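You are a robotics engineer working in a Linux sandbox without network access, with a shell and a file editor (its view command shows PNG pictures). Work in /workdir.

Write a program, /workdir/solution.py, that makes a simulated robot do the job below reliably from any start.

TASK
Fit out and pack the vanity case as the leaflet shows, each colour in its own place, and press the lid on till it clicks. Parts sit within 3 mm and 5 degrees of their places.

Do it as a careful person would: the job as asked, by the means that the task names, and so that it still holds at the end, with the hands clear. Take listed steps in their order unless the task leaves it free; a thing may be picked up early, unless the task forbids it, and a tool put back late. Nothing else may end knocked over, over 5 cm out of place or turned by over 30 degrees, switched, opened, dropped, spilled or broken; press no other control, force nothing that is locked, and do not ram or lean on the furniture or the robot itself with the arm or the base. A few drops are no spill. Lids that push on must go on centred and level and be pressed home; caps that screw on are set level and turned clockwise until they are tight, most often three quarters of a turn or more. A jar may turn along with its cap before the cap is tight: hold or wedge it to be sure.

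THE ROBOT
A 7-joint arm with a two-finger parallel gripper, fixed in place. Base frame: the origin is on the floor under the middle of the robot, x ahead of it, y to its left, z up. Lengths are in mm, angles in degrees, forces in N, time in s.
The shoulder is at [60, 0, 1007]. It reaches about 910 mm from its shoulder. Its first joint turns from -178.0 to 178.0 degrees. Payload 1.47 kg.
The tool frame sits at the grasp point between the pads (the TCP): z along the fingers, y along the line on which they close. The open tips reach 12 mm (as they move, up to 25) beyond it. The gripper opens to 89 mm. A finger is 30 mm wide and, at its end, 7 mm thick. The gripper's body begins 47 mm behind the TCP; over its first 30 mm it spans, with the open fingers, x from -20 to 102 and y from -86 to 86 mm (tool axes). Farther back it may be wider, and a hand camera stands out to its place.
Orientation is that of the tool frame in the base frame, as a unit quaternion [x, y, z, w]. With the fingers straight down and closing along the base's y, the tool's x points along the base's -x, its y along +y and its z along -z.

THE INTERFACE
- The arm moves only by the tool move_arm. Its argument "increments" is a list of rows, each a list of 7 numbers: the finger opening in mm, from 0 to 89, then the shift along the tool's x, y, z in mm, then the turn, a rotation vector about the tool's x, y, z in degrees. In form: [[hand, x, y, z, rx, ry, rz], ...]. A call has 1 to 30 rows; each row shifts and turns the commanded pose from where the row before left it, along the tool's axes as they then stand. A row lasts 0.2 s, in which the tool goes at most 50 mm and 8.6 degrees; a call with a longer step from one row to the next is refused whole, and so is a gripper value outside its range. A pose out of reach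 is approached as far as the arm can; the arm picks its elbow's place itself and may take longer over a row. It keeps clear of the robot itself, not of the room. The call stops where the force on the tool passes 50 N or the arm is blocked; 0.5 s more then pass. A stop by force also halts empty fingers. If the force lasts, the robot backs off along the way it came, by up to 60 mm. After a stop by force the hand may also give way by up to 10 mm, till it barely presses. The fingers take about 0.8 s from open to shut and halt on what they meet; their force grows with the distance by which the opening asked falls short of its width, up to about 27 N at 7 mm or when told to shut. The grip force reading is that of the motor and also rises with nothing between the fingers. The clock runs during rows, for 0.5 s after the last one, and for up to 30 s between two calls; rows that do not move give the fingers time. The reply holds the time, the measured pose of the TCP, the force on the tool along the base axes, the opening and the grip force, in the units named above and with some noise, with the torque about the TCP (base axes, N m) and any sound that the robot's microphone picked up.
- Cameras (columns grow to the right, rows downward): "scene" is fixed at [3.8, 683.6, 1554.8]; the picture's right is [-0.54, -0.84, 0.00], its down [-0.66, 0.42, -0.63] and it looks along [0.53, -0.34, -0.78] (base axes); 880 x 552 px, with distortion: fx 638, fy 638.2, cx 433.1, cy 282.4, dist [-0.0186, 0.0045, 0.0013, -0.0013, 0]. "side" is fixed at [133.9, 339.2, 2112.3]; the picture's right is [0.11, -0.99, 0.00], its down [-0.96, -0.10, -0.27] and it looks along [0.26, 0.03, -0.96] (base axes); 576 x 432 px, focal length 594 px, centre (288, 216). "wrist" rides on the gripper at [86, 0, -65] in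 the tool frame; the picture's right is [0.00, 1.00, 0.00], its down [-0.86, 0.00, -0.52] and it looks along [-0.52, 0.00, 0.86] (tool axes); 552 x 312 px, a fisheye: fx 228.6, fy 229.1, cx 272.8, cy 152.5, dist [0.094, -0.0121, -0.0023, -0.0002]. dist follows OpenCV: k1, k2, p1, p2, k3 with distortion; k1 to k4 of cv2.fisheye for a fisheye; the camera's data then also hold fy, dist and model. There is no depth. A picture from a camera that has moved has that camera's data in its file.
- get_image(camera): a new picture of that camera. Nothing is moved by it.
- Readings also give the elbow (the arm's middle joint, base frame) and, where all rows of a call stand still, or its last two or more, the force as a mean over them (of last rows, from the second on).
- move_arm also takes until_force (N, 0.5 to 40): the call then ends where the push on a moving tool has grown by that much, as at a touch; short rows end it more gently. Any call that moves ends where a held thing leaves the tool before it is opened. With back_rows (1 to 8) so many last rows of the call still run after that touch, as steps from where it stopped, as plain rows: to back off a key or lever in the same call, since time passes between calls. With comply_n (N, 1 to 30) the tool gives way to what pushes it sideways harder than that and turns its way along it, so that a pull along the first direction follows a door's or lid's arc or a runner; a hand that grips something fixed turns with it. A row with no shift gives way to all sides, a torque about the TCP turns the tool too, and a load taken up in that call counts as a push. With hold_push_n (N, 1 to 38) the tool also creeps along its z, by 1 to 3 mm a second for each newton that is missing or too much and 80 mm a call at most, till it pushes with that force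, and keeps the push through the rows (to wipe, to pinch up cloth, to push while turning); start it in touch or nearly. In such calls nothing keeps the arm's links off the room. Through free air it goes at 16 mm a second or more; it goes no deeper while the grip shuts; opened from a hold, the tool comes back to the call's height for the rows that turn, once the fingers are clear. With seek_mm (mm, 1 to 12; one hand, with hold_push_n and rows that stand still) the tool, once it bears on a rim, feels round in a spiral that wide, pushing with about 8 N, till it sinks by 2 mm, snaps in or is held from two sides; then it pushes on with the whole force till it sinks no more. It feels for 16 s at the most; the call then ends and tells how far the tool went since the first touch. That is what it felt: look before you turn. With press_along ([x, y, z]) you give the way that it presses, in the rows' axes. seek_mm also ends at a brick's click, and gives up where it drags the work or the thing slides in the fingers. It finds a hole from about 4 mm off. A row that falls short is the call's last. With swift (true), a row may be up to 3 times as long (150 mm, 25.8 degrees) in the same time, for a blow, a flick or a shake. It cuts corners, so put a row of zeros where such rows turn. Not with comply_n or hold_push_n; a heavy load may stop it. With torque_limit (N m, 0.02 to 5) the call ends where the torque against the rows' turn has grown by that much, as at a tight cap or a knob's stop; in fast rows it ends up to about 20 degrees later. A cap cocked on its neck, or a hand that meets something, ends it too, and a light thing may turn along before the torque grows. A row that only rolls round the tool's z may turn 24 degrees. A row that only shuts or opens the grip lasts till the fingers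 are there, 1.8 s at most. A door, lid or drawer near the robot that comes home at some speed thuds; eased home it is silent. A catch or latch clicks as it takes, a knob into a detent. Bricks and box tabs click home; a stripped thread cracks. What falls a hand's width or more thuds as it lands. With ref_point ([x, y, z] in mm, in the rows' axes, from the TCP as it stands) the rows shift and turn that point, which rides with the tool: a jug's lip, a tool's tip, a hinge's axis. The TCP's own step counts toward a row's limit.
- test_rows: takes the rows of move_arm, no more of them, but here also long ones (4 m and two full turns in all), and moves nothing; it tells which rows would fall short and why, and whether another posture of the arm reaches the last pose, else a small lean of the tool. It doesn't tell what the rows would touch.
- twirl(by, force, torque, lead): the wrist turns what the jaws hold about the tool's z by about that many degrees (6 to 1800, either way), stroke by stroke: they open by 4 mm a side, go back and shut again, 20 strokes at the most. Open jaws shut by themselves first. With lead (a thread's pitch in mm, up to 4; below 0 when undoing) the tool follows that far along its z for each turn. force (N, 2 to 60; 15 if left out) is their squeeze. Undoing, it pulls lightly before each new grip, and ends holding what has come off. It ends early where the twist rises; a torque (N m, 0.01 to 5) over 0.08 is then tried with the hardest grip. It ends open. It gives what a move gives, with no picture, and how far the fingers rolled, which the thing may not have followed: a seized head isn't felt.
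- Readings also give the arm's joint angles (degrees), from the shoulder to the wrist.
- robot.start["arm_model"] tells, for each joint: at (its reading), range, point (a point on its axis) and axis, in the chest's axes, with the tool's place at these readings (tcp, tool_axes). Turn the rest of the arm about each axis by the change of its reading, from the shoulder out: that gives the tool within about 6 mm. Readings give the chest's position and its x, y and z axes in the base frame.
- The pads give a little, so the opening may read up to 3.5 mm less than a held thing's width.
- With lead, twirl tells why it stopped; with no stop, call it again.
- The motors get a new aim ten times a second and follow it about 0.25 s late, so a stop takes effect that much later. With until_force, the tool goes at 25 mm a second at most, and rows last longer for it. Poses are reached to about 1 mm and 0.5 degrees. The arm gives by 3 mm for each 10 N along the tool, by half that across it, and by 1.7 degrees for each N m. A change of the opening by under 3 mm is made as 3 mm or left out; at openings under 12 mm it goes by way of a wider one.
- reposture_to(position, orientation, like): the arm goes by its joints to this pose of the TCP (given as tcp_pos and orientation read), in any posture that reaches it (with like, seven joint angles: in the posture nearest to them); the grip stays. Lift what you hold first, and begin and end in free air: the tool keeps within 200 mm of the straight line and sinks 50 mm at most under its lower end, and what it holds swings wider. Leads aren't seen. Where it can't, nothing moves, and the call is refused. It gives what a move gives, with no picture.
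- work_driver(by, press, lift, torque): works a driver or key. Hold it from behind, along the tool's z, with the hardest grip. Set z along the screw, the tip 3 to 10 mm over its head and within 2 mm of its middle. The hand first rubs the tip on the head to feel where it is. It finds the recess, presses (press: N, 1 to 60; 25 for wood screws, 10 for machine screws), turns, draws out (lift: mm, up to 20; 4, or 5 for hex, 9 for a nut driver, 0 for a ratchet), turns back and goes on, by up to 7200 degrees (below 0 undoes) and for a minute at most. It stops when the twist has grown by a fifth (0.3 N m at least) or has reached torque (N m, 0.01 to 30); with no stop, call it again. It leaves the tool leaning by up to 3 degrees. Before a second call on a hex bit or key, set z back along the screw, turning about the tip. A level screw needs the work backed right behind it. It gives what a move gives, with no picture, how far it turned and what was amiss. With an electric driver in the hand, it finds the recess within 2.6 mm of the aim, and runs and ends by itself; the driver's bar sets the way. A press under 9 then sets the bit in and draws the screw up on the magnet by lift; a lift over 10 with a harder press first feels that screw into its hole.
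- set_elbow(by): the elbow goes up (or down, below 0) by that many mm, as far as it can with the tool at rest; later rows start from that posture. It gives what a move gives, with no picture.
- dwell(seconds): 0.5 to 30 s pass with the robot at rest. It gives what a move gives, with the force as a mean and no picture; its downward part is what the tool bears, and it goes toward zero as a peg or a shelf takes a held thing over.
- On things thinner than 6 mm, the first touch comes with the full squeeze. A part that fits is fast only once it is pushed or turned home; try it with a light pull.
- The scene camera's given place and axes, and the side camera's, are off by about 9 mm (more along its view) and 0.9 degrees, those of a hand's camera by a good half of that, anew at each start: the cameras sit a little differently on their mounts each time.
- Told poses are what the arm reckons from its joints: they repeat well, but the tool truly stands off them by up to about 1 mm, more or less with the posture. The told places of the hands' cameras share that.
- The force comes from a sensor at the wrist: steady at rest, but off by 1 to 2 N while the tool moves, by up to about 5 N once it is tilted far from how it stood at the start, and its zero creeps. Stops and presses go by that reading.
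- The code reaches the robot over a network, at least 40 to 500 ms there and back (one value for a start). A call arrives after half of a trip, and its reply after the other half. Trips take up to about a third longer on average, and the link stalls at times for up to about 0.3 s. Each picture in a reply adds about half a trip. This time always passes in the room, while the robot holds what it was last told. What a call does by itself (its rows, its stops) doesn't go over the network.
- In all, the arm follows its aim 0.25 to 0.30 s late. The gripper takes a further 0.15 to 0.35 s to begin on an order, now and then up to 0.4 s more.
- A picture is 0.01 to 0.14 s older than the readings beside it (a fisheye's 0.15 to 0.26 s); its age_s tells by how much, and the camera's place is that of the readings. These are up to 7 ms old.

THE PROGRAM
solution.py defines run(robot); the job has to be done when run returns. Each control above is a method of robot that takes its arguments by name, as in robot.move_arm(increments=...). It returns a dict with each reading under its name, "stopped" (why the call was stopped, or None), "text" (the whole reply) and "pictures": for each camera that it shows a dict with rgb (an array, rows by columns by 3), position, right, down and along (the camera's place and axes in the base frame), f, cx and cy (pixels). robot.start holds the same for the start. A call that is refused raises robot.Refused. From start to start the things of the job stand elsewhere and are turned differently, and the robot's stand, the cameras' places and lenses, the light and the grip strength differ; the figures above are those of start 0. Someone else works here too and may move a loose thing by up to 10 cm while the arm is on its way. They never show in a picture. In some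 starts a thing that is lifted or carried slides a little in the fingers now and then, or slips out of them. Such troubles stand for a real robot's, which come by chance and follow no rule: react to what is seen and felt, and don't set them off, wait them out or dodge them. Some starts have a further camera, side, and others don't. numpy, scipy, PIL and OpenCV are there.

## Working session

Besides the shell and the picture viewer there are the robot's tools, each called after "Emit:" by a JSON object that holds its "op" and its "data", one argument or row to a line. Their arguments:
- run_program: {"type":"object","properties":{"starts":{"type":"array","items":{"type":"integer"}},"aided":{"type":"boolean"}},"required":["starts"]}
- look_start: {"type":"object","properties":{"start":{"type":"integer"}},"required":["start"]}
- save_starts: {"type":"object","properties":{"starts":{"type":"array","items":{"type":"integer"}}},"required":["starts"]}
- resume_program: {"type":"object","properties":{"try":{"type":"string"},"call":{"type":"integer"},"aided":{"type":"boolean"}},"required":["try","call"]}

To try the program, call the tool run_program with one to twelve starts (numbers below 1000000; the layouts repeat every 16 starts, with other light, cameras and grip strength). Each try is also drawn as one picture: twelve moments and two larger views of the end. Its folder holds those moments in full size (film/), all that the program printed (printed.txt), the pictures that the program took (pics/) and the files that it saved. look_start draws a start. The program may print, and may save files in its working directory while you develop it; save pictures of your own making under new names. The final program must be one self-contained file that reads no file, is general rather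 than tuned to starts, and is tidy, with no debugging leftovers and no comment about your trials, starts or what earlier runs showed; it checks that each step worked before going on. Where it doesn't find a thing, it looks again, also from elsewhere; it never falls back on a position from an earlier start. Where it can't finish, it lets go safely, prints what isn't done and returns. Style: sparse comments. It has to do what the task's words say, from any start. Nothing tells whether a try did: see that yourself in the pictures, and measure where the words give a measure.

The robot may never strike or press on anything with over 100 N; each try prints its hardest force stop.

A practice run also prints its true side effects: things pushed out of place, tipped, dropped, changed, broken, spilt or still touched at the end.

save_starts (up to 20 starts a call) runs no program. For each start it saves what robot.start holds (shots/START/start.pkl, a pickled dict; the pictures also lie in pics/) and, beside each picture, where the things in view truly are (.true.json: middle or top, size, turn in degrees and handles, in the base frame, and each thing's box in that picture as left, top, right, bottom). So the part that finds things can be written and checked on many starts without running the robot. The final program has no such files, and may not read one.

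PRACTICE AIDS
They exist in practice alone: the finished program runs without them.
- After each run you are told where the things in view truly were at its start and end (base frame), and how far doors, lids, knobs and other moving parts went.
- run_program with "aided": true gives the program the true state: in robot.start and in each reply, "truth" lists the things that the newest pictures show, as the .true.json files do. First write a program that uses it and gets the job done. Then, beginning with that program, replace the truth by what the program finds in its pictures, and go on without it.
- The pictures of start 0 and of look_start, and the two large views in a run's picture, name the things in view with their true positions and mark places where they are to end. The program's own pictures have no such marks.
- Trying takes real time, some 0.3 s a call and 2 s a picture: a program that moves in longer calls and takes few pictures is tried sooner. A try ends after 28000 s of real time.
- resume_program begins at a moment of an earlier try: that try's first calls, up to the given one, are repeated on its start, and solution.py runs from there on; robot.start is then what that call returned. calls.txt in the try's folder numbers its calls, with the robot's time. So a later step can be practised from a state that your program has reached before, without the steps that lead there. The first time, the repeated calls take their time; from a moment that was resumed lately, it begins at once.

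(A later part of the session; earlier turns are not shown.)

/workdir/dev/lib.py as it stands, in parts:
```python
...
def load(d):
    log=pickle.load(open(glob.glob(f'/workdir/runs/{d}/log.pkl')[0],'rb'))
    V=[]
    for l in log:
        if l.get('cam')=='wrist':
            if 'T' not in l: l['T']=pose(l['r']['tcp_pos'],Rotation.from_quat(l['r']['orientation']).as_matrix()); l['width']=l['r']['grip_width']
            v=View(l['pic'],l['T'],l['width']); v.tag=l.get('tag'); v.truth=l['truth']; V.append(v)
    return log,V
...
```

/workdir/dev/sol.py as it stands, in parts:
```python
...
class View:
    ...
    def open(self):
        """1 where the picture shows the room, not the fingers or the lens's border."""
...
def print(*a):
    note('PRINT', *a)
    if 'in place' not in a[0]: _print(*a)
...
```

Emit:
{"op": "run_program", "data": {
  "starts": [109,110,112,113,114,115,116,117,118,119,120,127],
  "aided": true
}}

```text
start 109: the program ran to its end; ended at 1040 s after 485 calls; force stops 0; side effects: none; picture: runs/030_start109/film.png
truly, at the start (base frame, mm): long divider middle [407.0, 195.0, 778.0], turned -45.0 degrees; short divider middle [324.0, 222.0, 778.0], turned -45.0 degrees; short divider middle [434.0, 112.0, 778.0], turned -45.0 degrees; red mini polish bottle middle [201.0, 280.0, 785.0], turned 137.0 degrees; purple mini polish bottle middle [291.0, 355.0, 785.0], turned -11.0 degrees; teal mini polish bottle middle [190.0, 359.0, 785.0], turned -54.0 degrees; green travel pot middle [267.0, 191.0, 782.0], turned -128.0 degrees; blue travel pot middle [60.0, 431.0, 759.0], turned -125.0 degrees; yellow travel pot middle [246.0, 392.0, 782.0], turned 44.0 degrees; lift-out tray middle [332.0, 476.0, 775.0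], turned -45.0 degrees; black square lipstick middle [424.0, 14.0, 766.0], turned 62.0 degrees; orange square lipstick middle [337.0, 136.0, 768.0], turned -139.0 degrees; silver square lipstick middle [581.0, 109.0, 768.0], turned 35.0 degrees; bronzer compact middle [615.0, -74.0, 766.0], turned 88.0 degrees; vanity case lid middle [743.0, 5.0, 792.0], turned 133.0 degrees; purple pyjama shorts middle [144.0, 760.0, 773.0], its own corners (two of the hem, then the upper outer ends) [[105.0, 736.0, 741.0], [203.0, 650.0, 741.0], [276.0, 725.0, 746.0], [189.0, 848.0, 742.0]], the middle of its top edge [212.0, 721.0, 741.0], 18% lying open
truly, at the end (base frame, mm): long divider middle [492.0, 279.0, 783.0], turned -45.0 degrees; short divider middle [467.0, 305.0, 783.0], turned 45.0 degrees; short divider middle [517.0, 254.0, 783.0], turned 45.0 degrees; red mini polish bottle middle [465.0, 354.0, 790.0], turned 49.0 degrees; purple mini polish bottle middle [516.0, 305.0, 790.0], turned -92.0 degrees; teal mini polish bottle middle [565.0, 256.0, 790.0], turned -48.0 degrees; green travel pot middle [418.0, 305.0, 787.0], turned -174.0 degrees; blue travel pot middle [467.0, 255.0, 787.0], turned -96.0 degrees; yellow travel pot middle [517.0, 205.0, 787.0], turned 8.0 degrees; lift-out tray middle [492.0, 279.0, 837.0], turned -45.0 degrees; black square lipstick middle [488.0, 347.0, 834.0], turned -45.0 degrees; orange square lipstick middle [457.0, 314.0, 834.0], turned -45.0 degrees; silver square lipstick middle [425.0, 285.0, 834.0], turned -45.0 degrees; bronzer compact middle [531.0, 238.0, 832.0], turned 148.0 degrees; vanity case lid middle [492.0, 279.0, 863.0], turned 135.0 degrees; vanity case middle [492.0, 279.0, 793.0], turned -45.0 degrees
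The case is packed and its lid has clicked home.

start 110: the program ran to its end; ended at 925 s after 444 calls; force stops 0; side effects: none; picture: runs/030_start110/film.png
truly, at the start (base frame, mm): long divider middle [407.0, 266.0, 778.0], turned -45.0 degrees; short divider middle [324.0, 293.0, 778.0], turned -45.0 degrees; short divider middle [434.0, 182.0, 778.0], turned -45.0 degrees; red mini polish bottle middle [345.0, 502.0, 785.0], turned 3.0 degrees; purple mini polish bottle middle [419.0, 527.0, 785.0], turned 108.0 degrees; teal mini polish bottle middle [178.0, 510.0, 785.0], turned -45.0 degrees; green travel pot middle [339.0, 405.0, 782.0], turned 123.0 degrees; blue travel pot middle [158.0, 376.0, 782.0], turned -156.0 degrees; yellow travel pot middle [252.0, 283.0, 782.0], turned 145.0 degrees; lift-out tray middle [272.0, 620.0, 775.0], turned 40.0 degrees; black square lipstick middle [454.0, 69.0, 768.0], turned -105.0 degrees; orange square lipstick middle [576.0, 193.0, 768.0], turned 88.0 degrees; silver square lipstick middle [669.0, 280.0, 768.0], turned -93.0 degrees; bronzer compact middle [657.0, 25.0, 766.0], turned -133.0 degrees; vanity case lid middle [777.0, 142.0, 789.0], turned 47.0 degrees; vanity case middle [492.0, 351.0, 793.0], turned -45.0 degrees
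truly, at the end (base frame, mm): long divider middle [493.0, 350.0, 783.0], turned -45.0 degrees; short divider middle [468.0, 375.0, 783.0], turned -135.0 degrees; short divider middle [517.0, 325.0, 783.0], turned 45.0 degrees; red mini polish bottle middle [469.0, 423.0, 790.0], turned -7.0 degrees; purple mini polish bottle middle [518.0, 375.0, 790.0], turned 19.0 degrees; teal mini polish bottle middle [568.0, 324.0, 790.0], turned -134.0 degrees; green travel pot middle [418.0, 374.0, 787.0], turned 135.0 degrees; blue travel pot middle [468.0, 324.0, 787.0], turned -64.0 degrees; yellow travel pot middle [518.0, 275.0, 787.0], turned 159.0 degrees; lift-out tray middle [493.0, 350.0, 837.0], turned -45.0 degrees; black square lipstick middle [487.0, 418.0, 834.0], turned -45.0 degrees; orange square lipstick middle [457.0, 386.0, 834.0], turned -45.0 degrees; silver square lipstick middle [426.0, 355.0, 834.0], turned -45.0 degrees; bronzer compact middle [534.0, 310.0, 832.0], turned -173.0 degrees; vanity case lid middle [492.0, 350.0, 863.0], turned -45.0 degrees; vanity case middle [492.0, 350.0, 793.0], turned -45.0 degrees
The case is packed and its lid has clicked home.

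start 112: the program ran to its end; ended at 1036 s after 491 calls; force stops 0; side effects: none; picture: runs/030_start112/film.png
truly, at the start (base frame, mm): long divider middle [549.0, 336.0, 778.0], turned -45.0 degrees; short divider middle [465.0, 363.0, 778.0], turned -45.0 degrees; short divider middle [576.0, 253.0, 778.0], turned -45.0 degrees; red mini polish bottle middle [344.0, 457.0, 785.0], turned -35.0 degrees; purple mini polish bottle middle [301.0, 584.0, 785.0], turned 46.0 degrees; teal mini polish bottle middle [366.0, 559.0, 785.0], turned 15.0 degrees; green travel pot middle [465.0, 283.0, 782.0], turned -152.0 degrees; blue travel pot middle [235.0, 503.0, 782.0], turned 58.0 degrees; yellow travel pot middle [402.0, 337.0, 782.0], turned 87.0 degrees; lift-out tray middle [473.0, 617.0, 775.0], turned -45.0 degrees; black square lipstick middle [648.0, 131.0, 768.0], turned -47.0 degrees; orange square lipstick middle [688.0, 210.0, 768.0], turned 3.0 degrees; silver square lipstick middle [582.0, 109.0, 750.0], turned -61.0 degrees; bronzer compact middle [742.0, 56.0, 766.0], turned 39.0 degrees; vanity case lid middle [829.0, 261.0, 793.0], turned -45.0 degrees
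truly, at the end (base frame, mm): long divider middle [633.0, 420.0, 783.0], turned -45.0 degrees; short divider middle [609.0, 444.0, 783.0], turned 45.0 degrees; short divider middle [658.0, 395.0, 783.0], turned 45.0 degrees; red mini polish bottle middle [609.0, 495.0, 790.0], turned 43.0 degrees; purple mini polish bottle middle [659.0, 445.0, 790.0], turned 71.0 degrees; teal mini polish bottle middle [707.0, 394.0, 790.0], turned 60.0 degrees; green travel pot middle [560.0, 444.0, 787.0], turned 137.0 degrees; blue travel pot middle [609.0, 394.0, 787.0], turned 152.0 degrees; yellow travel pot middle [659.0, 346.0, 787.0], turned 87.0 degrees; lift-out tray middle [633.0, 420.0, 837.0], turned -45.0 degrees; black square lipstick middle [628.0, 487.0, 834.0], turned -45.0 degrees; orange square lipstick middle [596.0, 456.0, 834.0], turned -45.0 degrees; silver square lipstick middle [564.0, 425.0, 834.0], turned -45.0 degrees; bronzer compact middle [672.0, 380.0, 832.0], turned 75.0 degrees; vanity case lid middle [633.0, 420.0, 863.0], turned -45.0 degrees; vanity case middle [633.0, 420.0, 793.0], turned -45.0 degrees
right short divider: it has slid in the fingers
The case is packed and its lid has clicked home.

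start 113: the program ran to its end; ended at 1480 s after 638 calls; force stops 0; side effects: none; picture: runs/030_start113/film.png
truly, at the start (base frame, mm): long divider middle [513.0, 301.0, 778.0], turned -45.0 degrees; short divider middle [430.0, 328.0, 778.0], turned -45.0 degrees; short divider middle [540.0, 218.0, 778.0], turned -45.0 degrees; red mini polish bottle middle [313.0, 480.0, 785.0], turned 38.0 degrees; purple mini polish bottle middle [406.0, 423.0, 785.0], turned 133.0 degrees; teal mini polish bottle middle [266.0, 554.0, 785.0], turned 176.0 degrees; green travel pot middle [330.0, 393.0, 782.0], turned -45.0 degrees; blue travel pot middle [214.0, 481.0, 782.0], turned -15.0 degrees; yellow travel pot middle [280.0, 443.0, 782.0], turned -45.0 degrees; lift-out tray middle [438.0, 582.0, 775.0], turned -45.0 degrees; black square lipstick middle [428.0, 257.0, 768.0], turned 149.0 degrees; orange square lipstick middle [657.0, 206.0, 768.0], turned -43.0 degrees; silver square lipstick middle [602.0, 83.0, 768.0], turned 35.0 degrees; bronzer compact middle [780.0, 28.0, 759.0], turned 52.0 degrees; vanity case lid middle [794.0, 225.0, 793.0], turned -45.0 degrees
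truly, at the end (base frame, mm): long divider middle [598.0, 385.0, 783.0], turned -45.0 degrees; short divider middle [573.0, 409.0, 783.0], turned 45.0 degrees; short divider middle [623.0, 360.0, 783.0], turned 45.0 degrees; red mini polish bottle middle [572.0, 458.0, 790.0], turned 15.0 degrees; purple mini polish bottle middle [623.0, 409.0, 790.0], turned -179.0 degrees; teal mini polish bottle middle [672.0, 360.0, 790.0], turned 167.0 degrees; green travel pot middle [524.0, 409.0, 787.0], turned -51.0 degrees; blue travel pot middle [575.0, 360.0, 787.0], turned 49.0 degrees; yellow travel pot middle [623.0, 310.0, 787.0], turned -180.0 degrees; lift-out tray middle [599.0, 385.0, 837.0], turned -45.0 degrees; black square lipstick middle [593.0, 454.0, 834.0], turned -45.0 degrees; orange square lipstick middle [563.0, 422.0, 834.0], turned -45.0 degrees; silver square lipstick middle [532.0, 390.0, 834.0], turned -45.0 degrees; bronzer compact middle [639.0, 346.0, 832.0], turned -20.0 degrees; vanity case lid middle [598.0, 385.0, 863.0], turned -45.0 degrees; vanity case middle [598.0, 385.0, 793.0], turned -45.0 degrees
right short divider: the arm stopped: stopped in row 5: the held thing left the tool; the commanded pose is now the measured one
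right short divider: it has slid in the fingers
silver lipstick: the arm stopped: stopped in row 9: the held thing left the tool; the commanded pose is now the measured one
black lipstick: the arm stopped: stopped in row 8: the held thing left the tool; the commanded pose is now the measured one
compact: the arm stopped: stopped in row 12: the held thing left the tool; the commanded pose is now the measured one
The case is packed and its lid has clicked home.

start 114: the program ran to its end; ended at 879 s after 436 calls; force stops 0; side effects: none; picture: runs/030_start114/film.png
truly, at the start (base frame, mm): long divider middle [584.0, 160.0, 778.0], turned -45.0 degrees; short divider middle [501.0, 187.0, 778.0], turned -45.0 degrees; short divider middle [611.0, 76.0, 778.0], turned -45.0 degrees; red mini polish bottle middle [397.0, 215.0, 785.0], turned 128.0 degrees; purple mini polish bottle middle [304.0, 261.0, 767.0], turned -49.0 degrees; teal mini polish bottle middle [436.0, 178.0, 785.0], turned 147.0 degrees; green travel pot middle [489.0, 141.0, 782.0], turned 114.0 degrees; blue travel pot middle [363.0, 408.0, 782.0], turned 165.0 degrees; yellow travel pot middle [459.0, 323.0, 782.0], turned 65.0 degrees; lift-out tray middle [509.0, 440.0, 775.0], turned -45.0 degrees; black square lipstick middle [692.0, -84.0, 768.0], turned -100.0 degrees; orange square lipstick middle [734.0, 24.0, 768.0], turned 13.0 degrees; silver square lipstick middle [571.0, -26.0, 750.0], turned 130.0 degrees; bronzer compact middle [793.0, -131.0, 766.0], turned 87.0 degrees; vanity case lid middle [865.0, 84.0, 793.0], turned -45.0 degrees; vanity case work board middle [627.0, 202.0, 755.0], turned -45.0 degrees
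truly, at the end (base frame, mm): long divider middle [669.0, 243.0, 783.0], turned -45.0 degrees; short divider middle [644.0, 268.0, 783.0], turned 45.0 degrees; short divider middle [693.0, 218.0, 783.0], turned 45.0 degrees; red mini polish bottle middle [644.0, 317.0, 790.0], turned 171.0 degrees; purple mini polish bottle middle [694.0, 268.0, 790.0], turned -89.0 degrees; teal mini polish bottle middle [742.0, 219.0, 790.0], turned 128.0 degrees; green travel pot middle [595.0, 270.0, 787.0], turned 126.0 degrees; blue travel pot middle [643.0, 218.0, 787.0], turned -97.0 degrees; yellow travel pot middle [694.0, 168.0, 787.0], turned 160.0 degrees; lift-out tray middle [669.0, 243.0, 837.0], turned -45.0 degrees; black square lipstick middle [663.0, 311.0, 834.0], turned -45.0 degrees; orange square lipstick middle [633.0, 279.0, 834.0], turned -45.0 degrees; silver square lipstick middle [601.0, 248.0, 834.0], turned -45.0 degrees; bronzer compact middle [707.0, 203.0, 832.0], turned 131.0 degrees; vanity case lid middle [669.0, 244.0, 863.0], turned -45.0 degrees; vanity case middle [669.0, 244.0, 793.0], turned -45.0 degrees
blue pot: the fingers did not close on it as planned
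The case is packed and its lid has clicked home.

start 115: the program ran to its end; ended at 1057 s after 468 calls; force stops 0; side effects: none; picture: runs/030_start115/film.png
truly, at the start (base frame, mm): long divider middle [513.0, 230.0, 778.0], turned -45.0 degrees; short divider middle [430.0, 257.0, 778.0], turned -45.0 degrees; short divider middle [540.0, 147.0, 778.0], turned -45.0 degrees; red mini polish bottle middle [380.0, 262.0, 785.0], turned 143.0 degrees; purple mini polish bottle middle [330.0, 347.0, 785.0], turned 34.0 degrees; teal mini polish bottle middle [284.0, 474.0, 785.0], turned -45.0 degrees; green travel pot middle [345.0, 451.0, 782.0], turned 62.0 degrees; blue travel pot middle [176.0, 473.0, 760.0], turned -132.0 degrees; yellow travel pot middle [284.0, 313.0, 782.0], turned -67.0 degrees; lift-out tray middle [438.0, 511.0, 775.0], turned -45.0 degrees; black square lipstick middle [684.0, -75.0, 768.0], turned 168.0 degrees; orange square lipstick middle [541.0, 59.0, 768.0], turned -127.0 degrees; silver square lipstick middle [409.0, 192.0, 768.0], turned -73.0 degrees; bronzer compact middle [773.0, -42.0, 761.0], turned -56.0 degrees; vanity case lid middle [794.0, 155.0, 793.0], turned -45.0 degrees; vanity case middle [598.0, 315.0, 793.0], turned -45.0 degrees
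truly, at the end (base frame, mm): long divider middle [597.0, 315.0, 783.0], turned -45.0 degrees; short divider middle [573.0, 340.0, 783.0], turned 45.0 degrees; short divider middle [622.0, 291.0, 783.0], turned 45.0 degrees; red mini polish bottle middle [572.0, 390.0, 790.0], turned 126.0 degrees; purple mini polish bottle middle [622.0, 340.0, 790.0], turned -22.0 degrees; teal mini polish bottle middle [671.0, 291.0, 790.0], turned -51.0 degrees; green travel pot middle [523.0, 340.0, 787.0], turned -6.0 degrees; blue travel pot middle [572.0, 291.0, 787.0], turned 143.0 degrees; yellow travel pot middle [620.0, 241.0, 787.0], turned -146.0 degrees; lift-out tray middle [597.0, 316.0, 837.0], turned -45.0 degrees; black square lipstick middle [592.0, 386.0, 834.0], turned -45.0 degrees; orange square lipstick middle [561.0, 353.0, 834.0], turned -45.0 degrees; silver square lipstick middle [529.0, 321.0, 834.0], turned -45.0 degrees; bronzer compact middle [637.0, 278.0, 832.0], turned -10.0 degrees; vanity case lid middle [597.0, 315.0, 863.0], turned -45.0 degrees; vanity case middle [597.0, 315.0, 793.0], turned -45.0 degrees
The case is packed and its lid has clicked home.

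start 116: the program ran to its end; ended at 1115 s after 503 calls; force stops 0; side effects: none; picture: runs/030_start116/film.png
truly, at the start (base frame, mm): long divider middle [513.0, 301.0, 778.0], turned -45.0 degrees; short divider middle [430.0, 328.0, 778.0], turned -45.0 degrees; short divider middle [540.0, 218.0, 778.0], turned -45.0 degrees; red mini polish bottle middle [345.0, 522.0, 785.0], turned -73.0 degrees; purple mini polish bottle middle [422.0, 443.0, 785.0], turned -101.0 degrees; teal mini polish bottle middle [280.0, 568.0, 785.0], turned -89.0 degrees; green travel pot middle [298.0, 365.0, 782.0], turned 165.0 degrees; blue travel pot middle [168.0, 537.0, 759.0], turned -137.0 degrees; yellow travel pot middle [280.0, 443.0, 782.0], turned -45.0 degrees; lift-out tray middle [438.0, 582.0, 775.0], turned -45.0 degrees; black square lipstick middle [442.0, 272.0, 768.0], turned -47.0 degrees; orange square lipstick middle [519.0, 146.0, 768.0], turned -172.0 degrees; silver square lipstick middle [713.0, 154.0, 768.0], turned 140.0 degrees; bronzer compact middle [651.0, -14.0, 760.0], turned 176.0 degrees; vanity case lid middle [794.0, 225.0, 793.0], turned -45.0 degrees
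truly, at the end (base frame, mm): long divider middle [598.0, 386.0, 783.0], turned -45.0 degrees; short divider middle [573.0, 411.0, 783.0], turned 45.0 degrees; short divider middle [622.0, 362.0, 783.0], turned 45.0 degrees; red mini polish bottle middle [572.0, 462.0, 790.0], turned 157.0 degrees; purple mini polish bottle middle [622.0, 412.0, 790.0], turned -84.0 degrees; teal mini polish bottle middle [672.0, 363.0, 790.0], turned -89.0 degrees; green travel pot middle [523.0, 412.0, 787.0], turned 159.0 degrees; blue travel pot middle [573.0, 362.0, 787.0], turned 156.0 degrees; yellow travel pot middle [622.0, 312.0, 787.0], turned -96.0 degrees; lift-out tray middle [597.0, 386.0, 837.0], turned -45.0 degrees; black square lipstick middle [593.0, 455.0, 834.0], turned -45.0 degrees; orange square lipstick middle [561.0, 423.0, 834.0], turned -45.0 degrees; silver square lipstick middle [529.0, 393.0, 834.0], turned -45.0 degrees; bronzer compact middle [637.0, 346.0, 832.0], turned -100.0 degrees; vanity case lid middle [597.0, 386.0, 863.0], turned -45.0 degrees; vanity case middle [597.0, 386.0, 793.0], turned -45.0 degrees
The case is packed and its lid has clicked home.

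start 117: the program ran to its end; ended at 1008 s after 478 calls; force stops 0; side effects: none; picture: runs/030_start117/film.png
truly, at the start (base frame, mm): long divider middle [443.0, 160.0, 778.0], turned -45.0 degrees; short divider middle [359.0, 187.0, 778.0], turned -45.0 degrees; short divider middle [470.0, 76.0, 778.0], turned -45.0 degrees; red mini polish bottle middle [293.0, 184.0, 785.0], turned 39.0 degrees; purple mini polish bottle middle [357.0, 97.0, 785.0], turned 31.0 degrees; teal mini polish bottle middle [298.0, 337.0, 785.0], turned 38.0 degrees; green travel pot middle [259.0, 252.0, 782.0], turned -45.0 degrees; blue travel pot middle [332.0, 266.0, 782.0], turned 127.0 degrees; yellow travel pot middle [209.0, 301.0, 782.0], turned -45.0 degrees; lift-out tray middle [367.0, 440.0, 775.0], turned -45.0 degrees; black square lipstick middle [481.0, -42.0, 766.0], turned 61.0 degrees; orange square lipstick middle [612.0, 25.0, 768.0], turned -43.0 degrees; silver square lipstick middle [554.0, -62.0, 768.0], turned 74.0 degrees; bronzer compact middle [594.0, -144.0, 766.0], turned -68.0 degrees; vanity case lid middle [762.0, 41.0, 793.0], turned -37.0 degrees; vanity case work board middle [485.0, 202.0, 755.0], turned -45.0 degrees
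truly, at the end (base frame, mm): long divider middle [527.0, 245.0, 783.0], turned -45.0 degrees; short divider middle [502.0, 269.0, 783.0], turned 45.0 degrees; short divider middle [552.0, 220.0, 783.0], turned 45.0 degrees; red mini polish bottle middle [500.0, 320.0, 790.0], turned 0.0 degrees; purple mini polish bottle middle [551.0, 270.0, 790.0], turned 22.0 degrees; teal mini polish bottle middle [600.0, 220.0, 790.0], turned 44.0 degrees; green travel pot middle [452.0, 270.0, 787.0], turned -19.0 degrees; blue travel pot middle [502.0, 221.0, 787.0], turned -124.0 degrees; yellow travel pot middle [551.0, 171.0, 787.0], turned -30.0 degrees; lift-out tray middle [527.0, 244.0, 837.0], turned -45.0 degrees; black square lipstick middle [522.0, 312.0, 834.0], turned -45.0 degrees; orange square lipstick middle [489.0, 281.0, 834.0], turned -45.0 degrees; silver square lipstick middle [459.0, 249.0, 834.0], turned -45.0 degrees; bronzer compact middle [566.0, 203.0, 832.0], turned -68.0 degrees; vanity case lid middle [527.0, 244.0, 863.0], turned -45.0 degrees; vanity case middle [527.0, 244.0, 793.0], turned -45.0 degrees
right short divider: it has slid in the fingers
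The case is packed and its lid has clicked home.

start 118: the program ran to its end; ended at 1091 s after 538 calls; force stops 0; side effects: none; picture: runs/030_start118/film.png
truly, at the start (base frame, mm): long divider middle [372.0, 231.0, 778.0], turned -45.0 degrees; short divider middle [288.0, 257.0, 778.0], turned -45.0 degrees; short divider middle [399.0, 147.0, 778.0], turned -45.0 degrees; red mini polish bottle middle [20.0, 407.0, 767.0], turned -92.0 degrees; purple mini polish bottle middle [100.0, 373.0, 785.0], turned -167.0 degrees; teal mini polish bottle middle [186.0, 415.0, 785.0], turned 164.0 degrees; green travel pot middle [218.0, 264.0, 782.0], turned -46.0 degrees; blue travel pot middle [44.0, 483.0, 759.0], turned -136.0 degrees; yellow travel pot middle [296.0, 172.0, 782.0], turned -18.0 degrees; lift-out tray middle [296.0, 511.0, 775.0], turned -45.0 degrees; black square lipstick middle [356.0, 106.0, 768.0], turned -145.0 degrees; orange square lipstick middle [548.0, 52.0, 768.0], turned 65.0 degrees; silver square lipstick middle [541.0, -134.0, 750.0], turned 136.0 degrees; bronzer compact middle [597.0, -8.0, 766.0], turned -160.0 degrees; vanity case lid middle [752.0, 123.0, 789.0], turned -133.0 degrees; vanity case middle [457.0, 315.0, 793.0], turned -45.0 degrees
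truly, at the end (base frame, mm): long divider middle [457.0, 314.0, 783.0], turned -45.0 degrees; short divider middle [482.0, 289.0, 783.0], turned 45.0 degrees; red mini polish bottle middle [432.0, 388.0, 790.0], turned 165.0 degrees; purple mini polish bottle middle [481.0, 339.0, 790.0], turned -171.0 degrees; teal mini polish bottle middle [531.0, 288.0, 790.0], turned 111.0 degrees; green travel pot middle [382.0, 338.0, 787.0], turned -113.0 degrees; blue travel pot middle [433.0, 289.0, 787.0], turned -148.0 degrees; yellow travel pot middle [482.0, 240.0, 787.0], turned 20.0 degrees; lift-out tray middle [457.0, 314.0, 837.0], turned -45.0 degrees; black square lipstick middle [452.0, 381.0, 834.0], turned -45.0 degrees; orange square lipstick middle [420.0, 350.0, 834.0], turned -45.0 degrees; silver square lipstick middle [389.0, 317.0, 834.0], turned -45.0 degrees; bronzer compact middle [496.0, 273.0, 832.0], turned -110.0 degrees; vanity case lid middle [457.0, 314.0, 863.0], turned 135.0 degrees; vanity case middle [457.0, 314.0, 793.0], turned -45.0 degrees; vanity case work board middle [414.0, 273.0, 755.0], turned -45.0 degrees
The case is packed and its lid has clicked home.

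start 119: the program ran to its end; ended at 1032 s after 507 calls; force stops 0; side effects: none; picture: runs/030_start119/film.png
truly, at the start (base frame, mm): long divider middle [549.0, 195.0, 778.0], turned -45.0 degrees; short divider middle [465.0, 222.0, 778.0], turned -45.0 degrees; short divider middle [576.0, 112.0, 778.0], turned -45.0 degrees; red mini polish bottle middle [431.0, 135.0, 767.0], turned 121.0 degrees; purple mini polish bottle middle [354.0, 368.0, 785.0], turned 134.0 degrees; teal mini polish bottle middle [313.0, 472.0, 785.0], turned -85.0 degrees; green travel pot middle [452.0, 293.0, 782.0], turned 134.0 degrees; blue travel pot middle [197.0, 415.0, 760.0], turned -133.0 degrees; yellow travel pot middle [366.0, 286.0, 782.0], turned -69.0 degrees; lift-out tray middle [473.0, 476.0, 775.0], turned -45.0 degrees; black square lipstick middle [624.0, -80.0, 750.0], turned 135.0 degrees; orange square lipstick middle [738.0, -147.0, 764.0], turned -40.0 degrees; silver square lipstick middle [727.0, 44.0, 768.0], turned 110.0 degrees; bronzer compact middle [781.0, -86.0, 766.0], turned -13.0 degrees; vanity case lid middle [829.0, 120.0, 793.0], turned -45.0 degrees
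truly, at the end (base frame, mm): long divider middle [633.0, 279.0, 783.0], turned -45.0 degrees; short divider middle [608.0, 303.0, 783.0], turned 45.0 degrees; short divider middle [658.0, 254.0, 783.0], turned 45.0 degrees; red mini polish bottle middle [607.0, 353.0, 790.0], turned 168.0 degrees; purple mini polish bottle middle [658.0, 304.0, 790.0], turned 41.0 degrees; teal mini polish bottle middle [707.0, 254.0, 790.0], turned -78.0 degrees; green travel pot middle [558.0, 303.0, 787.0], turned 168.0 degrees; blue travel pot middle [610.0, 254.0, 787.0], turned 29.0 degrees; yellow travel pot middle [659.0, 204.0, 787.0], turned -172.0 degrees; lift-out tray middle [633.0, 279.0, 837.0], turned -45.0 degrees; black square lipstick middle [627.0, 347.0, 834.0], turned -45.0 degrees; orange square lipstick middle [595.0, 316.0, 834.0], turned -45.0 degrees; silver square lipstick middle [565.0, 284.0, 834.0], turned -45.0 degrees; bronzer compact middle [672.0, 239.0, 832.0], turned -60.0 degrees; vanity case lid middle [633.0, 279.0, 863.0], turned -45.0 degrees; vanity case middle [633.0, 279.0, 793.0], turned -45.0 degrees
The case is packed and its lid has clicked home.

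start 120: the program ran to its end; ended at 1197 s after 515 calls; force stops 0; side effects: none; picture: runs/030_start120/film.png
truly, at the start (base frame, mm): long divider middle [549.0, 266.0, 778.0], turned -45.0 degrees; short divider middle [465.0, 293.0, 778.0], turned -45.0 degrees; short divider middle [576.0, 182.0, 778.0], turned -45.0 degrees; red mini polish bottle middle [378.0, 495.0, 785.0], turned 165.0 degrees; purple mini polish bottle middle [586.0, 544.0, 785.0], turned -76.0 degrees; teal mini polish bottle middle [391.0, 309.0, 785.0], turned -150.0 degrees; green travel pot middle [365.0, 358.0, 782.0], turned -45.0 degrees; blue travel pot middle [189.0, 481.0, 759.0], turned -137.0 degrees; yellow travel pot middle [300.0, 515.0, 782.0], turned 106.0 degrees; lift-out tray middle [427.0, 595.0, 775.0], turned 136.0 degrees; black square lipstick middle [800.0, 69.0, 768.0], turned 127.0 degrees; orange square lipstick middle [748.0, -2.0, 768.0], turned -53.0 degrees; silver square lipstick middle [733.0, 199.0, 768.0], turned 7.0 degrees; bronzer compact middle [634.0, 32.0, 766.0], turned 96.0 degrees; vanity case lid middle [899.0, 176.0, 790.0], turned 42.0 degrees
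truly, at the end (base frame, mm): long divider middle [635.0, 351.0, 783.0], turned -45.0 degrees; short divider middle [610.0, 376.0, 783.0], turned 45.0 degrees; short divider middle [659.0, 326.0, 783.0], turned 45.0 degrees; red mini polish bottle middle [609.0, 425.0, 790.0], turned 102.0 degrees; purple mini polish bottle middle [657.0, 376.0, 790.0], turned -132.0 degrees; teal mini polish bottle middle [709.0, 326.0, 790.0], turned -122.0 degrees; green travel pot middle [560.0, 375.0, 787.0], turned -62.0 degrees; blue travel pot middle [610.0, 327.0, 787.0], turned 134.0 degrees; yellow travel pot middle [659.0, 275.0, 787.0], turned 84.0 degrees; lift-out tray middle [634.0, 351.0, 837.0], turned -45.0 degrees; black square lipstick middle [629.0, 419.0, 834.0], turned -45.0 degrees; orange square lipstick middle [599.0, 387.0, 834.0], turned -45.0 degrees; silver square lipstick middle [567.0, 356.0, 834.0], turned -45.0 degrees; bronzer compact middle [675.0, 311.0, 832.0], turned 165.0 degrees; vanity case lid middle [634.0, 351.0, 863.0], turned -45.0 degrees; vanity case middle [634.0, 351.0, 793.0], turned -45.0 degrees
tray: the arm stopped: stopped in row 4: the held thing left the tool; the commanded pose is now the measured one
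The case is packed and its lid has clicked home.

start 127: the program ran to its end; ended at 1303 s after 557 calls; force stops 0; side effects: none; picture: runs/030_start127/film.png
truly, at the start (base frame, mm): long divider middle [549.0, 337.0, 778.0], turned -45.0 degrees; short divider middle [465.0, 363.0, 778.0], turned -45.0 degrees; short divider middle [576.0, 253.0, 778.0], turned -45.0 degrees; red mini polish bottle middle [368.0, 531.0, 785.0], turned -45.0 degrees; purple mini polish bottle middle [450.0, 477.0, 785.0], turned -39.0 degrees; teal mini polish bottle middle [329.0, 463.0, 785.0], turned 7.0 degrees; green travel pot middle [412.0, 332.0, 782.0], turned -152.0 degrees; blue travel pot middle [366.0, 399.0, 782.0], turned 137.0 degrees; yellow travel pot middle [209.0, 581.0, 759.0], turned 47.0 degrees; lift-out tray middle [446.0, 653.0, 775.0], turned 147.0 degrees; black square lipstick middle [496.0, 250.0, 768.0], turned 88.0 degrees; orange square lipstick middle [647.0, 112.0, 768.0], turned -70.0 degrees; silver square lipstick middle [573.0, 163.0, 768.0], turned 118.0 degrees; bronzer compact middle [785.0, 36.0, 760.0], turned 12.0 degrees; vanity case lid middle [791.0, 226.0, 793.0], turned -50.0 degrees
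truly, at the end (base frame, mm): long divider middle [634.0, 420.0, 783.0], turned -45.0 degrees; short divider middle [608.0, 445.0, 783.0], turned 45.0 degrees; short divider middle [658.0, 395.0, 783.0], turned 45.0 degrees; red mini polish bottle middle [608.0, 493.0, 790.0], turned 49.0 degrees; purple mini polish bottle middle [658.0, 444.0, 790.0], turned 1.0 degrees; teal mini polish bottle middle [707.0, 395.0, 790.0], turned 51.0 degrees; green travel pot middle [559.0, 445.0, 787.0], turned -179.0 degrees; blue travel pot middle [608.0, 395.0, 787.0], turned -112.0 degrees; yellow travel pot middle [659.0, 347.0, 787.0], turned -30.0 degrees; lift-out tray middle [633.0, 421.0, 837.0], turned -45.0 degrees; black square lipstick middle [628.0, 489.0, 834.0], turned -45.0 degrees; orange square lipstick middle [596.0, 457.0, 834.0], turned -45.0 degrees; silver square lipstick middle [565.0, 426.0, 834.0], turned -45.0 degrees; bronzer compact middle [672.0, 381.0, 832.0], turned -33.0 degrees; vanity case lid middle [633.0, 420.0, 863.0], turned -45.0 degrees; vanity case middle [633.0, 420.0, 793.0], turned -45.0 degrees
The case is packed and its lid has clicked home.
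```

```bash
cd /workdir; python3 - <<'EOF'
import json,glob,numpy as np
R=np.array([[1,1],[-1,1]])/2**.5
for s in range(16):
    T={}
    for f in sorted(glob.glob(f'shots/{s}/pics/*.true.json')+glob.glob(f'shots/{s}/*.true.json')):
        d=json.load(open(f))
        for t in (d if isinstance(d,list) else d.get('things',d)):
            T[t['name']]=t
    if s==0: print(T['silver square lipstick'], T['bronzer compact'], T['long divider'])
    c=np.array(T['long divider']['centre'][:2])+R@[0,120]
    for n,t in T.items():
        if t.get('tilt',0)>3:
            print(s,n,((np.array(t['centre'][:2])-c)@R).round(),t['centre'][2],'yaw',(t['yaw']+45+180)%360-180,'tilt',t.get('tilt'),t.get('size'))
        elif t['centre'][2]<760 and 'lip' in n: print(s,n,'FLAT',((np.array(t['centre'][:2])-c)@R).round(),t['centre'][2],'yaw',(t['yaw']+45+180)%360-180)
EOF
```

```text
{'name': 'silver square lipstick', 'centre': [582.0, 109.0, 750.0], 'size': [74.0, 20.0, 20.0], 'yaw': -61.0, 'tilt': 90, 'foot_top_z': [740.0, 760.0], 'box': [259, 150, 295, 176]} {'name': 'bronzer compact', 'centre': [742.0, 56.0, 766.0], 'size': [56.0, 56.0, 17.0], 'yaw': 39.0, 'tilt': 0, 'foot_top_z': [758.0, 775.0], 'box': [241, 212, 266, 232]} {'name': 'long divider', 'centre': [549.0, 336.0, 778.0], 'size': [209.0, 3.0, 40.0], 'yaw': -45.0, 'tilt': 0, 'foot_top_z': [758.0, 798.0], 'box': [348, 117, 438, 193]}
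0 silver square lipstick [ 184. -257.] 750.0 yaw -16.0 tilt 90 [74.0, 20.0, 20.0]
1 bronzer compact [ 382. -124.] 759.0 yaw 97.0 tilt 27 [56.0, 56.0, 17.0]
2 silver square lipstick [ 122. -261.] 750.0 yaw 175.0 tilt 90 [74.0, 20.0, 20.0]
3 blue travel pot [-410. -186.] 760.0 yaw -87.0 tilt 88 [40.0, 40.0, 48.0]
3 bronzer compact [ 376. -128.] 761.0 yaw -11.0 tilt 33 [56.0, 56.0, 17.0]
4 blue travel pot [-411. -197.] 759.0 yaw -92.0 tilt 88 [40.0, 40.0, 48.0]
4 bronzer compact [ 320. -245.] 760.0 yaw -139.0 tilt 28 [56.0, 56.0, 17.0]
5 black square lipstick [ 170. -236.] 766.0 yaw 106.0 tilt 27 [74.0, 20.0, 20.0]
6 blue travel pot [-411. -173.] 759.0 yaw -91.0 tilt 88 [40.0, 40.0, 48.0]
6 silver square lipstick [ 377. -258.] 750.0 yaw -179.0 tilt 90 [74.0, 20.0, 20.0]
6 vanity case lid [344.  73.] 789.0 yaw -88.0 tilt 6 [220.0, 150.0, 70.0]
7 blue travel pot [-404. -213.] 760.0 yaw -88.0 tilt 88 [40.0, 40.0, 48.0]
7 black square lipstick [ 247. -261.] 750.0 yaw -180.0 tilt 90 [74.0, 20.0, 20.0]
7 orange square lipstick [ 375. -228.] 764.0 yaw 5.0 tilt 23 [74.0, 20.0, 20.0]
8 blue travel pot [-407. -223.] 759.0 yaw -92.0 tilt 88 [40.0, 40.0, 48.0]
8 vanity case lid [311.  64.] 790.0 yaw 87.0 tilt 7 [220.0, 150.0, 70.0]
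9 green travel pot [-409. -124.] 759.0 yaw -89.0 tilt 88 [40.0, 40.0, 48.0]
9 blue travel pot [-412. -218.] 759.0 yaw 91.0 tilt 88 [40.0, 40.0, 48.0]
9 orange square lipstick [ 321. -263.] 750.0 yaw 3.0 tilt 90 [74.0, 20.0, 20.0]
10 silver square lipstick [ 142. -264.] 750.0 yaw 178.0 tilt 90 [74.0, 20.0, 20.0]
11 silver square lipstick [ 138. -251.] 750.0 yaw 179.0 tilt 90 [74.0, 20.0, 20.0]
12 bronzer compact [  50. -245.] 760.0 yaw 164.0 tilt 27 [56.0, 56.0, 17.0]
13 blue travel pot [-412. -198.] 759.0 yaw -80.0 tilt 88 [40.0, 40.0, 48.0]
13 black square lipstick [ 140. -236.] 766.0 yaw 107.0 tilt 27 [74.0, 20.0, 20.0]
13 vanity case lid [372. -17.] 792.0 yaw 178.0 tilt 9 [220.0, 150.0, 70.0]
14 vanity case lid [349.  54.] 789.0 yaw 92.0 tilt 7 [220.0, 150.0, 70.0]
15 yellow travel pot [-414. -187.] 759.0 yaw 92.0 tilt 88 [40.0, 40.0, 48.0]
15 bronzer compact [ 379. -165.] 760.0 yaw 57.0 tilt 28 [56.0, 56.0, 17.0]
```

```bash
cd /workdir/dev; export OMP_NUM_THREADS=1; cat show.py; grep -n "silver" ../runs/030_start114/notes.txt ../runs/030_start110/notes.txt ../runs/030_start119/notes.txt| cut -c1-150; grep -n "audit.*lip" ../runs/030_start119/notes.txt | cut -c1-100
```

```text
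from lib import *
L=rlog(sys.argv[1]); ims=[]
crop=[int(x) for x in sys.argv[3].split(',')] if len(sys.argv)>3 else [0,0,552,312,1,3]
for i in map(int,sys.argv[2].split(',')):
    im=cv2.imdecode(L[i]['pic']['rgb'],-1)[crop[1]:crop[3],crop[0]:crop[2]]
    im=cv2.resize(np.clip(im*1.25,0,255).astype(np.uint8),None,fx=crop[4],fy=crop[4],interpolation=cv2.INTER_CUBIC); cv2.putText(im,str(i),(3,14),0,0.5,(255,255,0)); ims.append(im)
save(tile(ims,crop[5]))
../runs/030_start114/notes.txt:19:  48.2 p10  locate silver lipstick [1.01 1.   0.32] err [-0.  -1.3  0.3] yaw -1 tilt 90
../runs/030_start114/notes.txt:20:  48.2 p10  ends silver lipstick -2.69
../runs/030_start114/notes.txt:21:  48.2 p10  silver, black [ 0.4  -0.68]
../runs/030_start114/notes.txt:151: 615.8 p64  recheck silver lipstick 1.30 0.62 194 1.09 err [-0.3 -0.6  0.2] yaw -0 tilt 90
../runs/030_start114/notes.txt:152: 615.8 p64  ends silver lipstick -0.62
../runs/030_start114/notes.txt:153: 623.7 p64  take silver lipstick 74.10 [ 0.76 -0.08  0.53] [ 0.2 -0.1  0.4] [ 28.  30. -33. 118.  30.  39. 115.]
../runs/030_start114/notes.txt:160: 660.8 p68  ends silver lipstick -1.82
../runs/030_start114/notes.txt:161: 660.8 p68  inspect silver lipstick 0.48 0.99 337 [0.61 0.25 0.06] [0.66 0.46] err [ 0.4 -0.8  0.5] yaw 0 tilt 90
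../runs/030_start114/notes.txt:162: 660.8 p68  PRINT silver lipstick: in place
../runs/030_start114/notes.txt:200: 801.6 p86  audit silver lipstick 1.33 0.25 [0.76 0.14 0.08]
../runs/030_start110/notes.txt:19:  46.8 p10  locate silver lipstick [1.14 0.28] err [ 1.4  0.7 -0.3] yaw 0 tilt 0
../runs/030_start110/notes.txt:20:  46.8 p10  ends silver lipstick -1.16
../runs/030_start110/notes.txt:21:  46.8 p10  silver, black [ 0.03 -0.89]
../runs/030_start110/notes.txt:152: 647.5 p64  recheck silver lipstick 0.82 0.57 139 1.44 err [ 2.   0.4 -0.3] yaw -1 tilt 0
../runs/030_start110/notes.txt:153: 647.5 p64  ends silver lipstick -0.88
../runs/030_start110/notes.txt:154: 655.1 p64  take silver lipstick 20.20 [-0.04  0.35  0.47] [ 0.9 -0.1  1.5] [ 15.  52.  14.  71. -12.  58. -55.]
../runs/030_start110/notes.txt:161: 687.7 p68  ends silver lipstick -1.80
../runs/030_start110/notes.txt:162: 687.7 p68  inspect silver lipstick 0.43 0.90 330 [0.72 1.05 0.1 ] [1.28 0.01] err [ 1.1  0.3 -0.3] yaw -0 tilt 0
../runs/030_start110/notes.txt:163: 687.7 p68  PRINT silver lipstick: in place
../runs/030_start110/notes.txt:201: 841.6 p86  audit silver lipstick 1.31 0.51 [0.68 0.57 0.05]
../runs/030_start119/notes.txt:19:  46.9 p10  locate silver lipstick [1.3  0.56 0.51] err [-1.8 -0.6 -0.7] yaw -0 tilt 0
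../runs/030_start119/notes.txt:20:  46.9 p10  ends silver lipstick -2.28
../runs/030_start119/notes.txt:21:  46.9 p10  silver, black [ 0.39 -0.84]
../runs/030_start119/notes.txt:161: 687.9 p69  recheck silver lipstick 1.32 0.69 148 0.85 err [-1.3 -0.9 -0.7] yaw 1 tilt 0
../runs/030_start119/notes.txt:162: 687.9 p69  ends silver lipstick -0.78
../runs/030_start119/notes.txt:163: 695.4 p69  take silver lipstick 20.10 [ 0.25  0.48 -0.23] [ 0.3 -0.1  0.2] [ 33.  65. -54.  66.  50.  73.  53.]
../runs/030_start119/notes.txt:170: 734.3 p73  ends silver lipstick -1.79
../runs/030_start119/notes.txt:171: 734.3 p73  inspect silver lipstick 0.43 0.91 346 [2.01 1.   0.04] [2.24 0.42] err [-1.8 -0.6 -0.8] yaw 1 tilt 0
../runs/030_start119/notes.txt:173: 746.0 p73  take silver lipstick 74.10 [-0.15  0.21  0.32] [ 0.1 -0.2  0.2] [ 57.  32. -33.  99.  20.  56. -29.]
../runs/030_start119/notes.txt:177: 762.1 p76  ends silver lipstick -1.81
../runs/030_start119/notes.txt:178: 762.1 p76  inspect silver lipstick 0.43 0.91 344 [-0.3   0.86  0.03] [0.91 0.19] err [-1.4 -0.7 -0.8] yaw 0 tilt 0
../runs/030_start119/notes.txt:179: 762.1 p76  PRINT silver lipstick: in place
../runs/030_start119/notes.txt:226: 948.2 p99  audit silver lipstick 1.30 1.60 [-0.03 -0.14  0.03]
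226: 948.2 p99  audit silver lipstick 1.30 1.60 [-0.03 -0.14  0.03]
227: 948.2 p99  audit orange lipstick 1.08 0.78 [-0.79  0.05  0.06]
228: 948.2 p99  audit black lipstick 1.23 1.78 [-0.69 -0.25  0.04]
```

```bash
cd /workdir/dev; export OMP_NUM_THREADS=1; python3 show.py 030_start114 84,85,86 100,0,460,260,2,3; cp ../v/a.png ../v/b.png; python3 show.py 030_start110 84,85,86 100,0,460,260,2,3; python3 -c "
import cv2,numpy as np
cv2.imwrite('../v/a.png',np.vstack([cv2.imread('../v/b.png'),cv2.imread('../v/a.png')]))"
```

```text
(no output)
```

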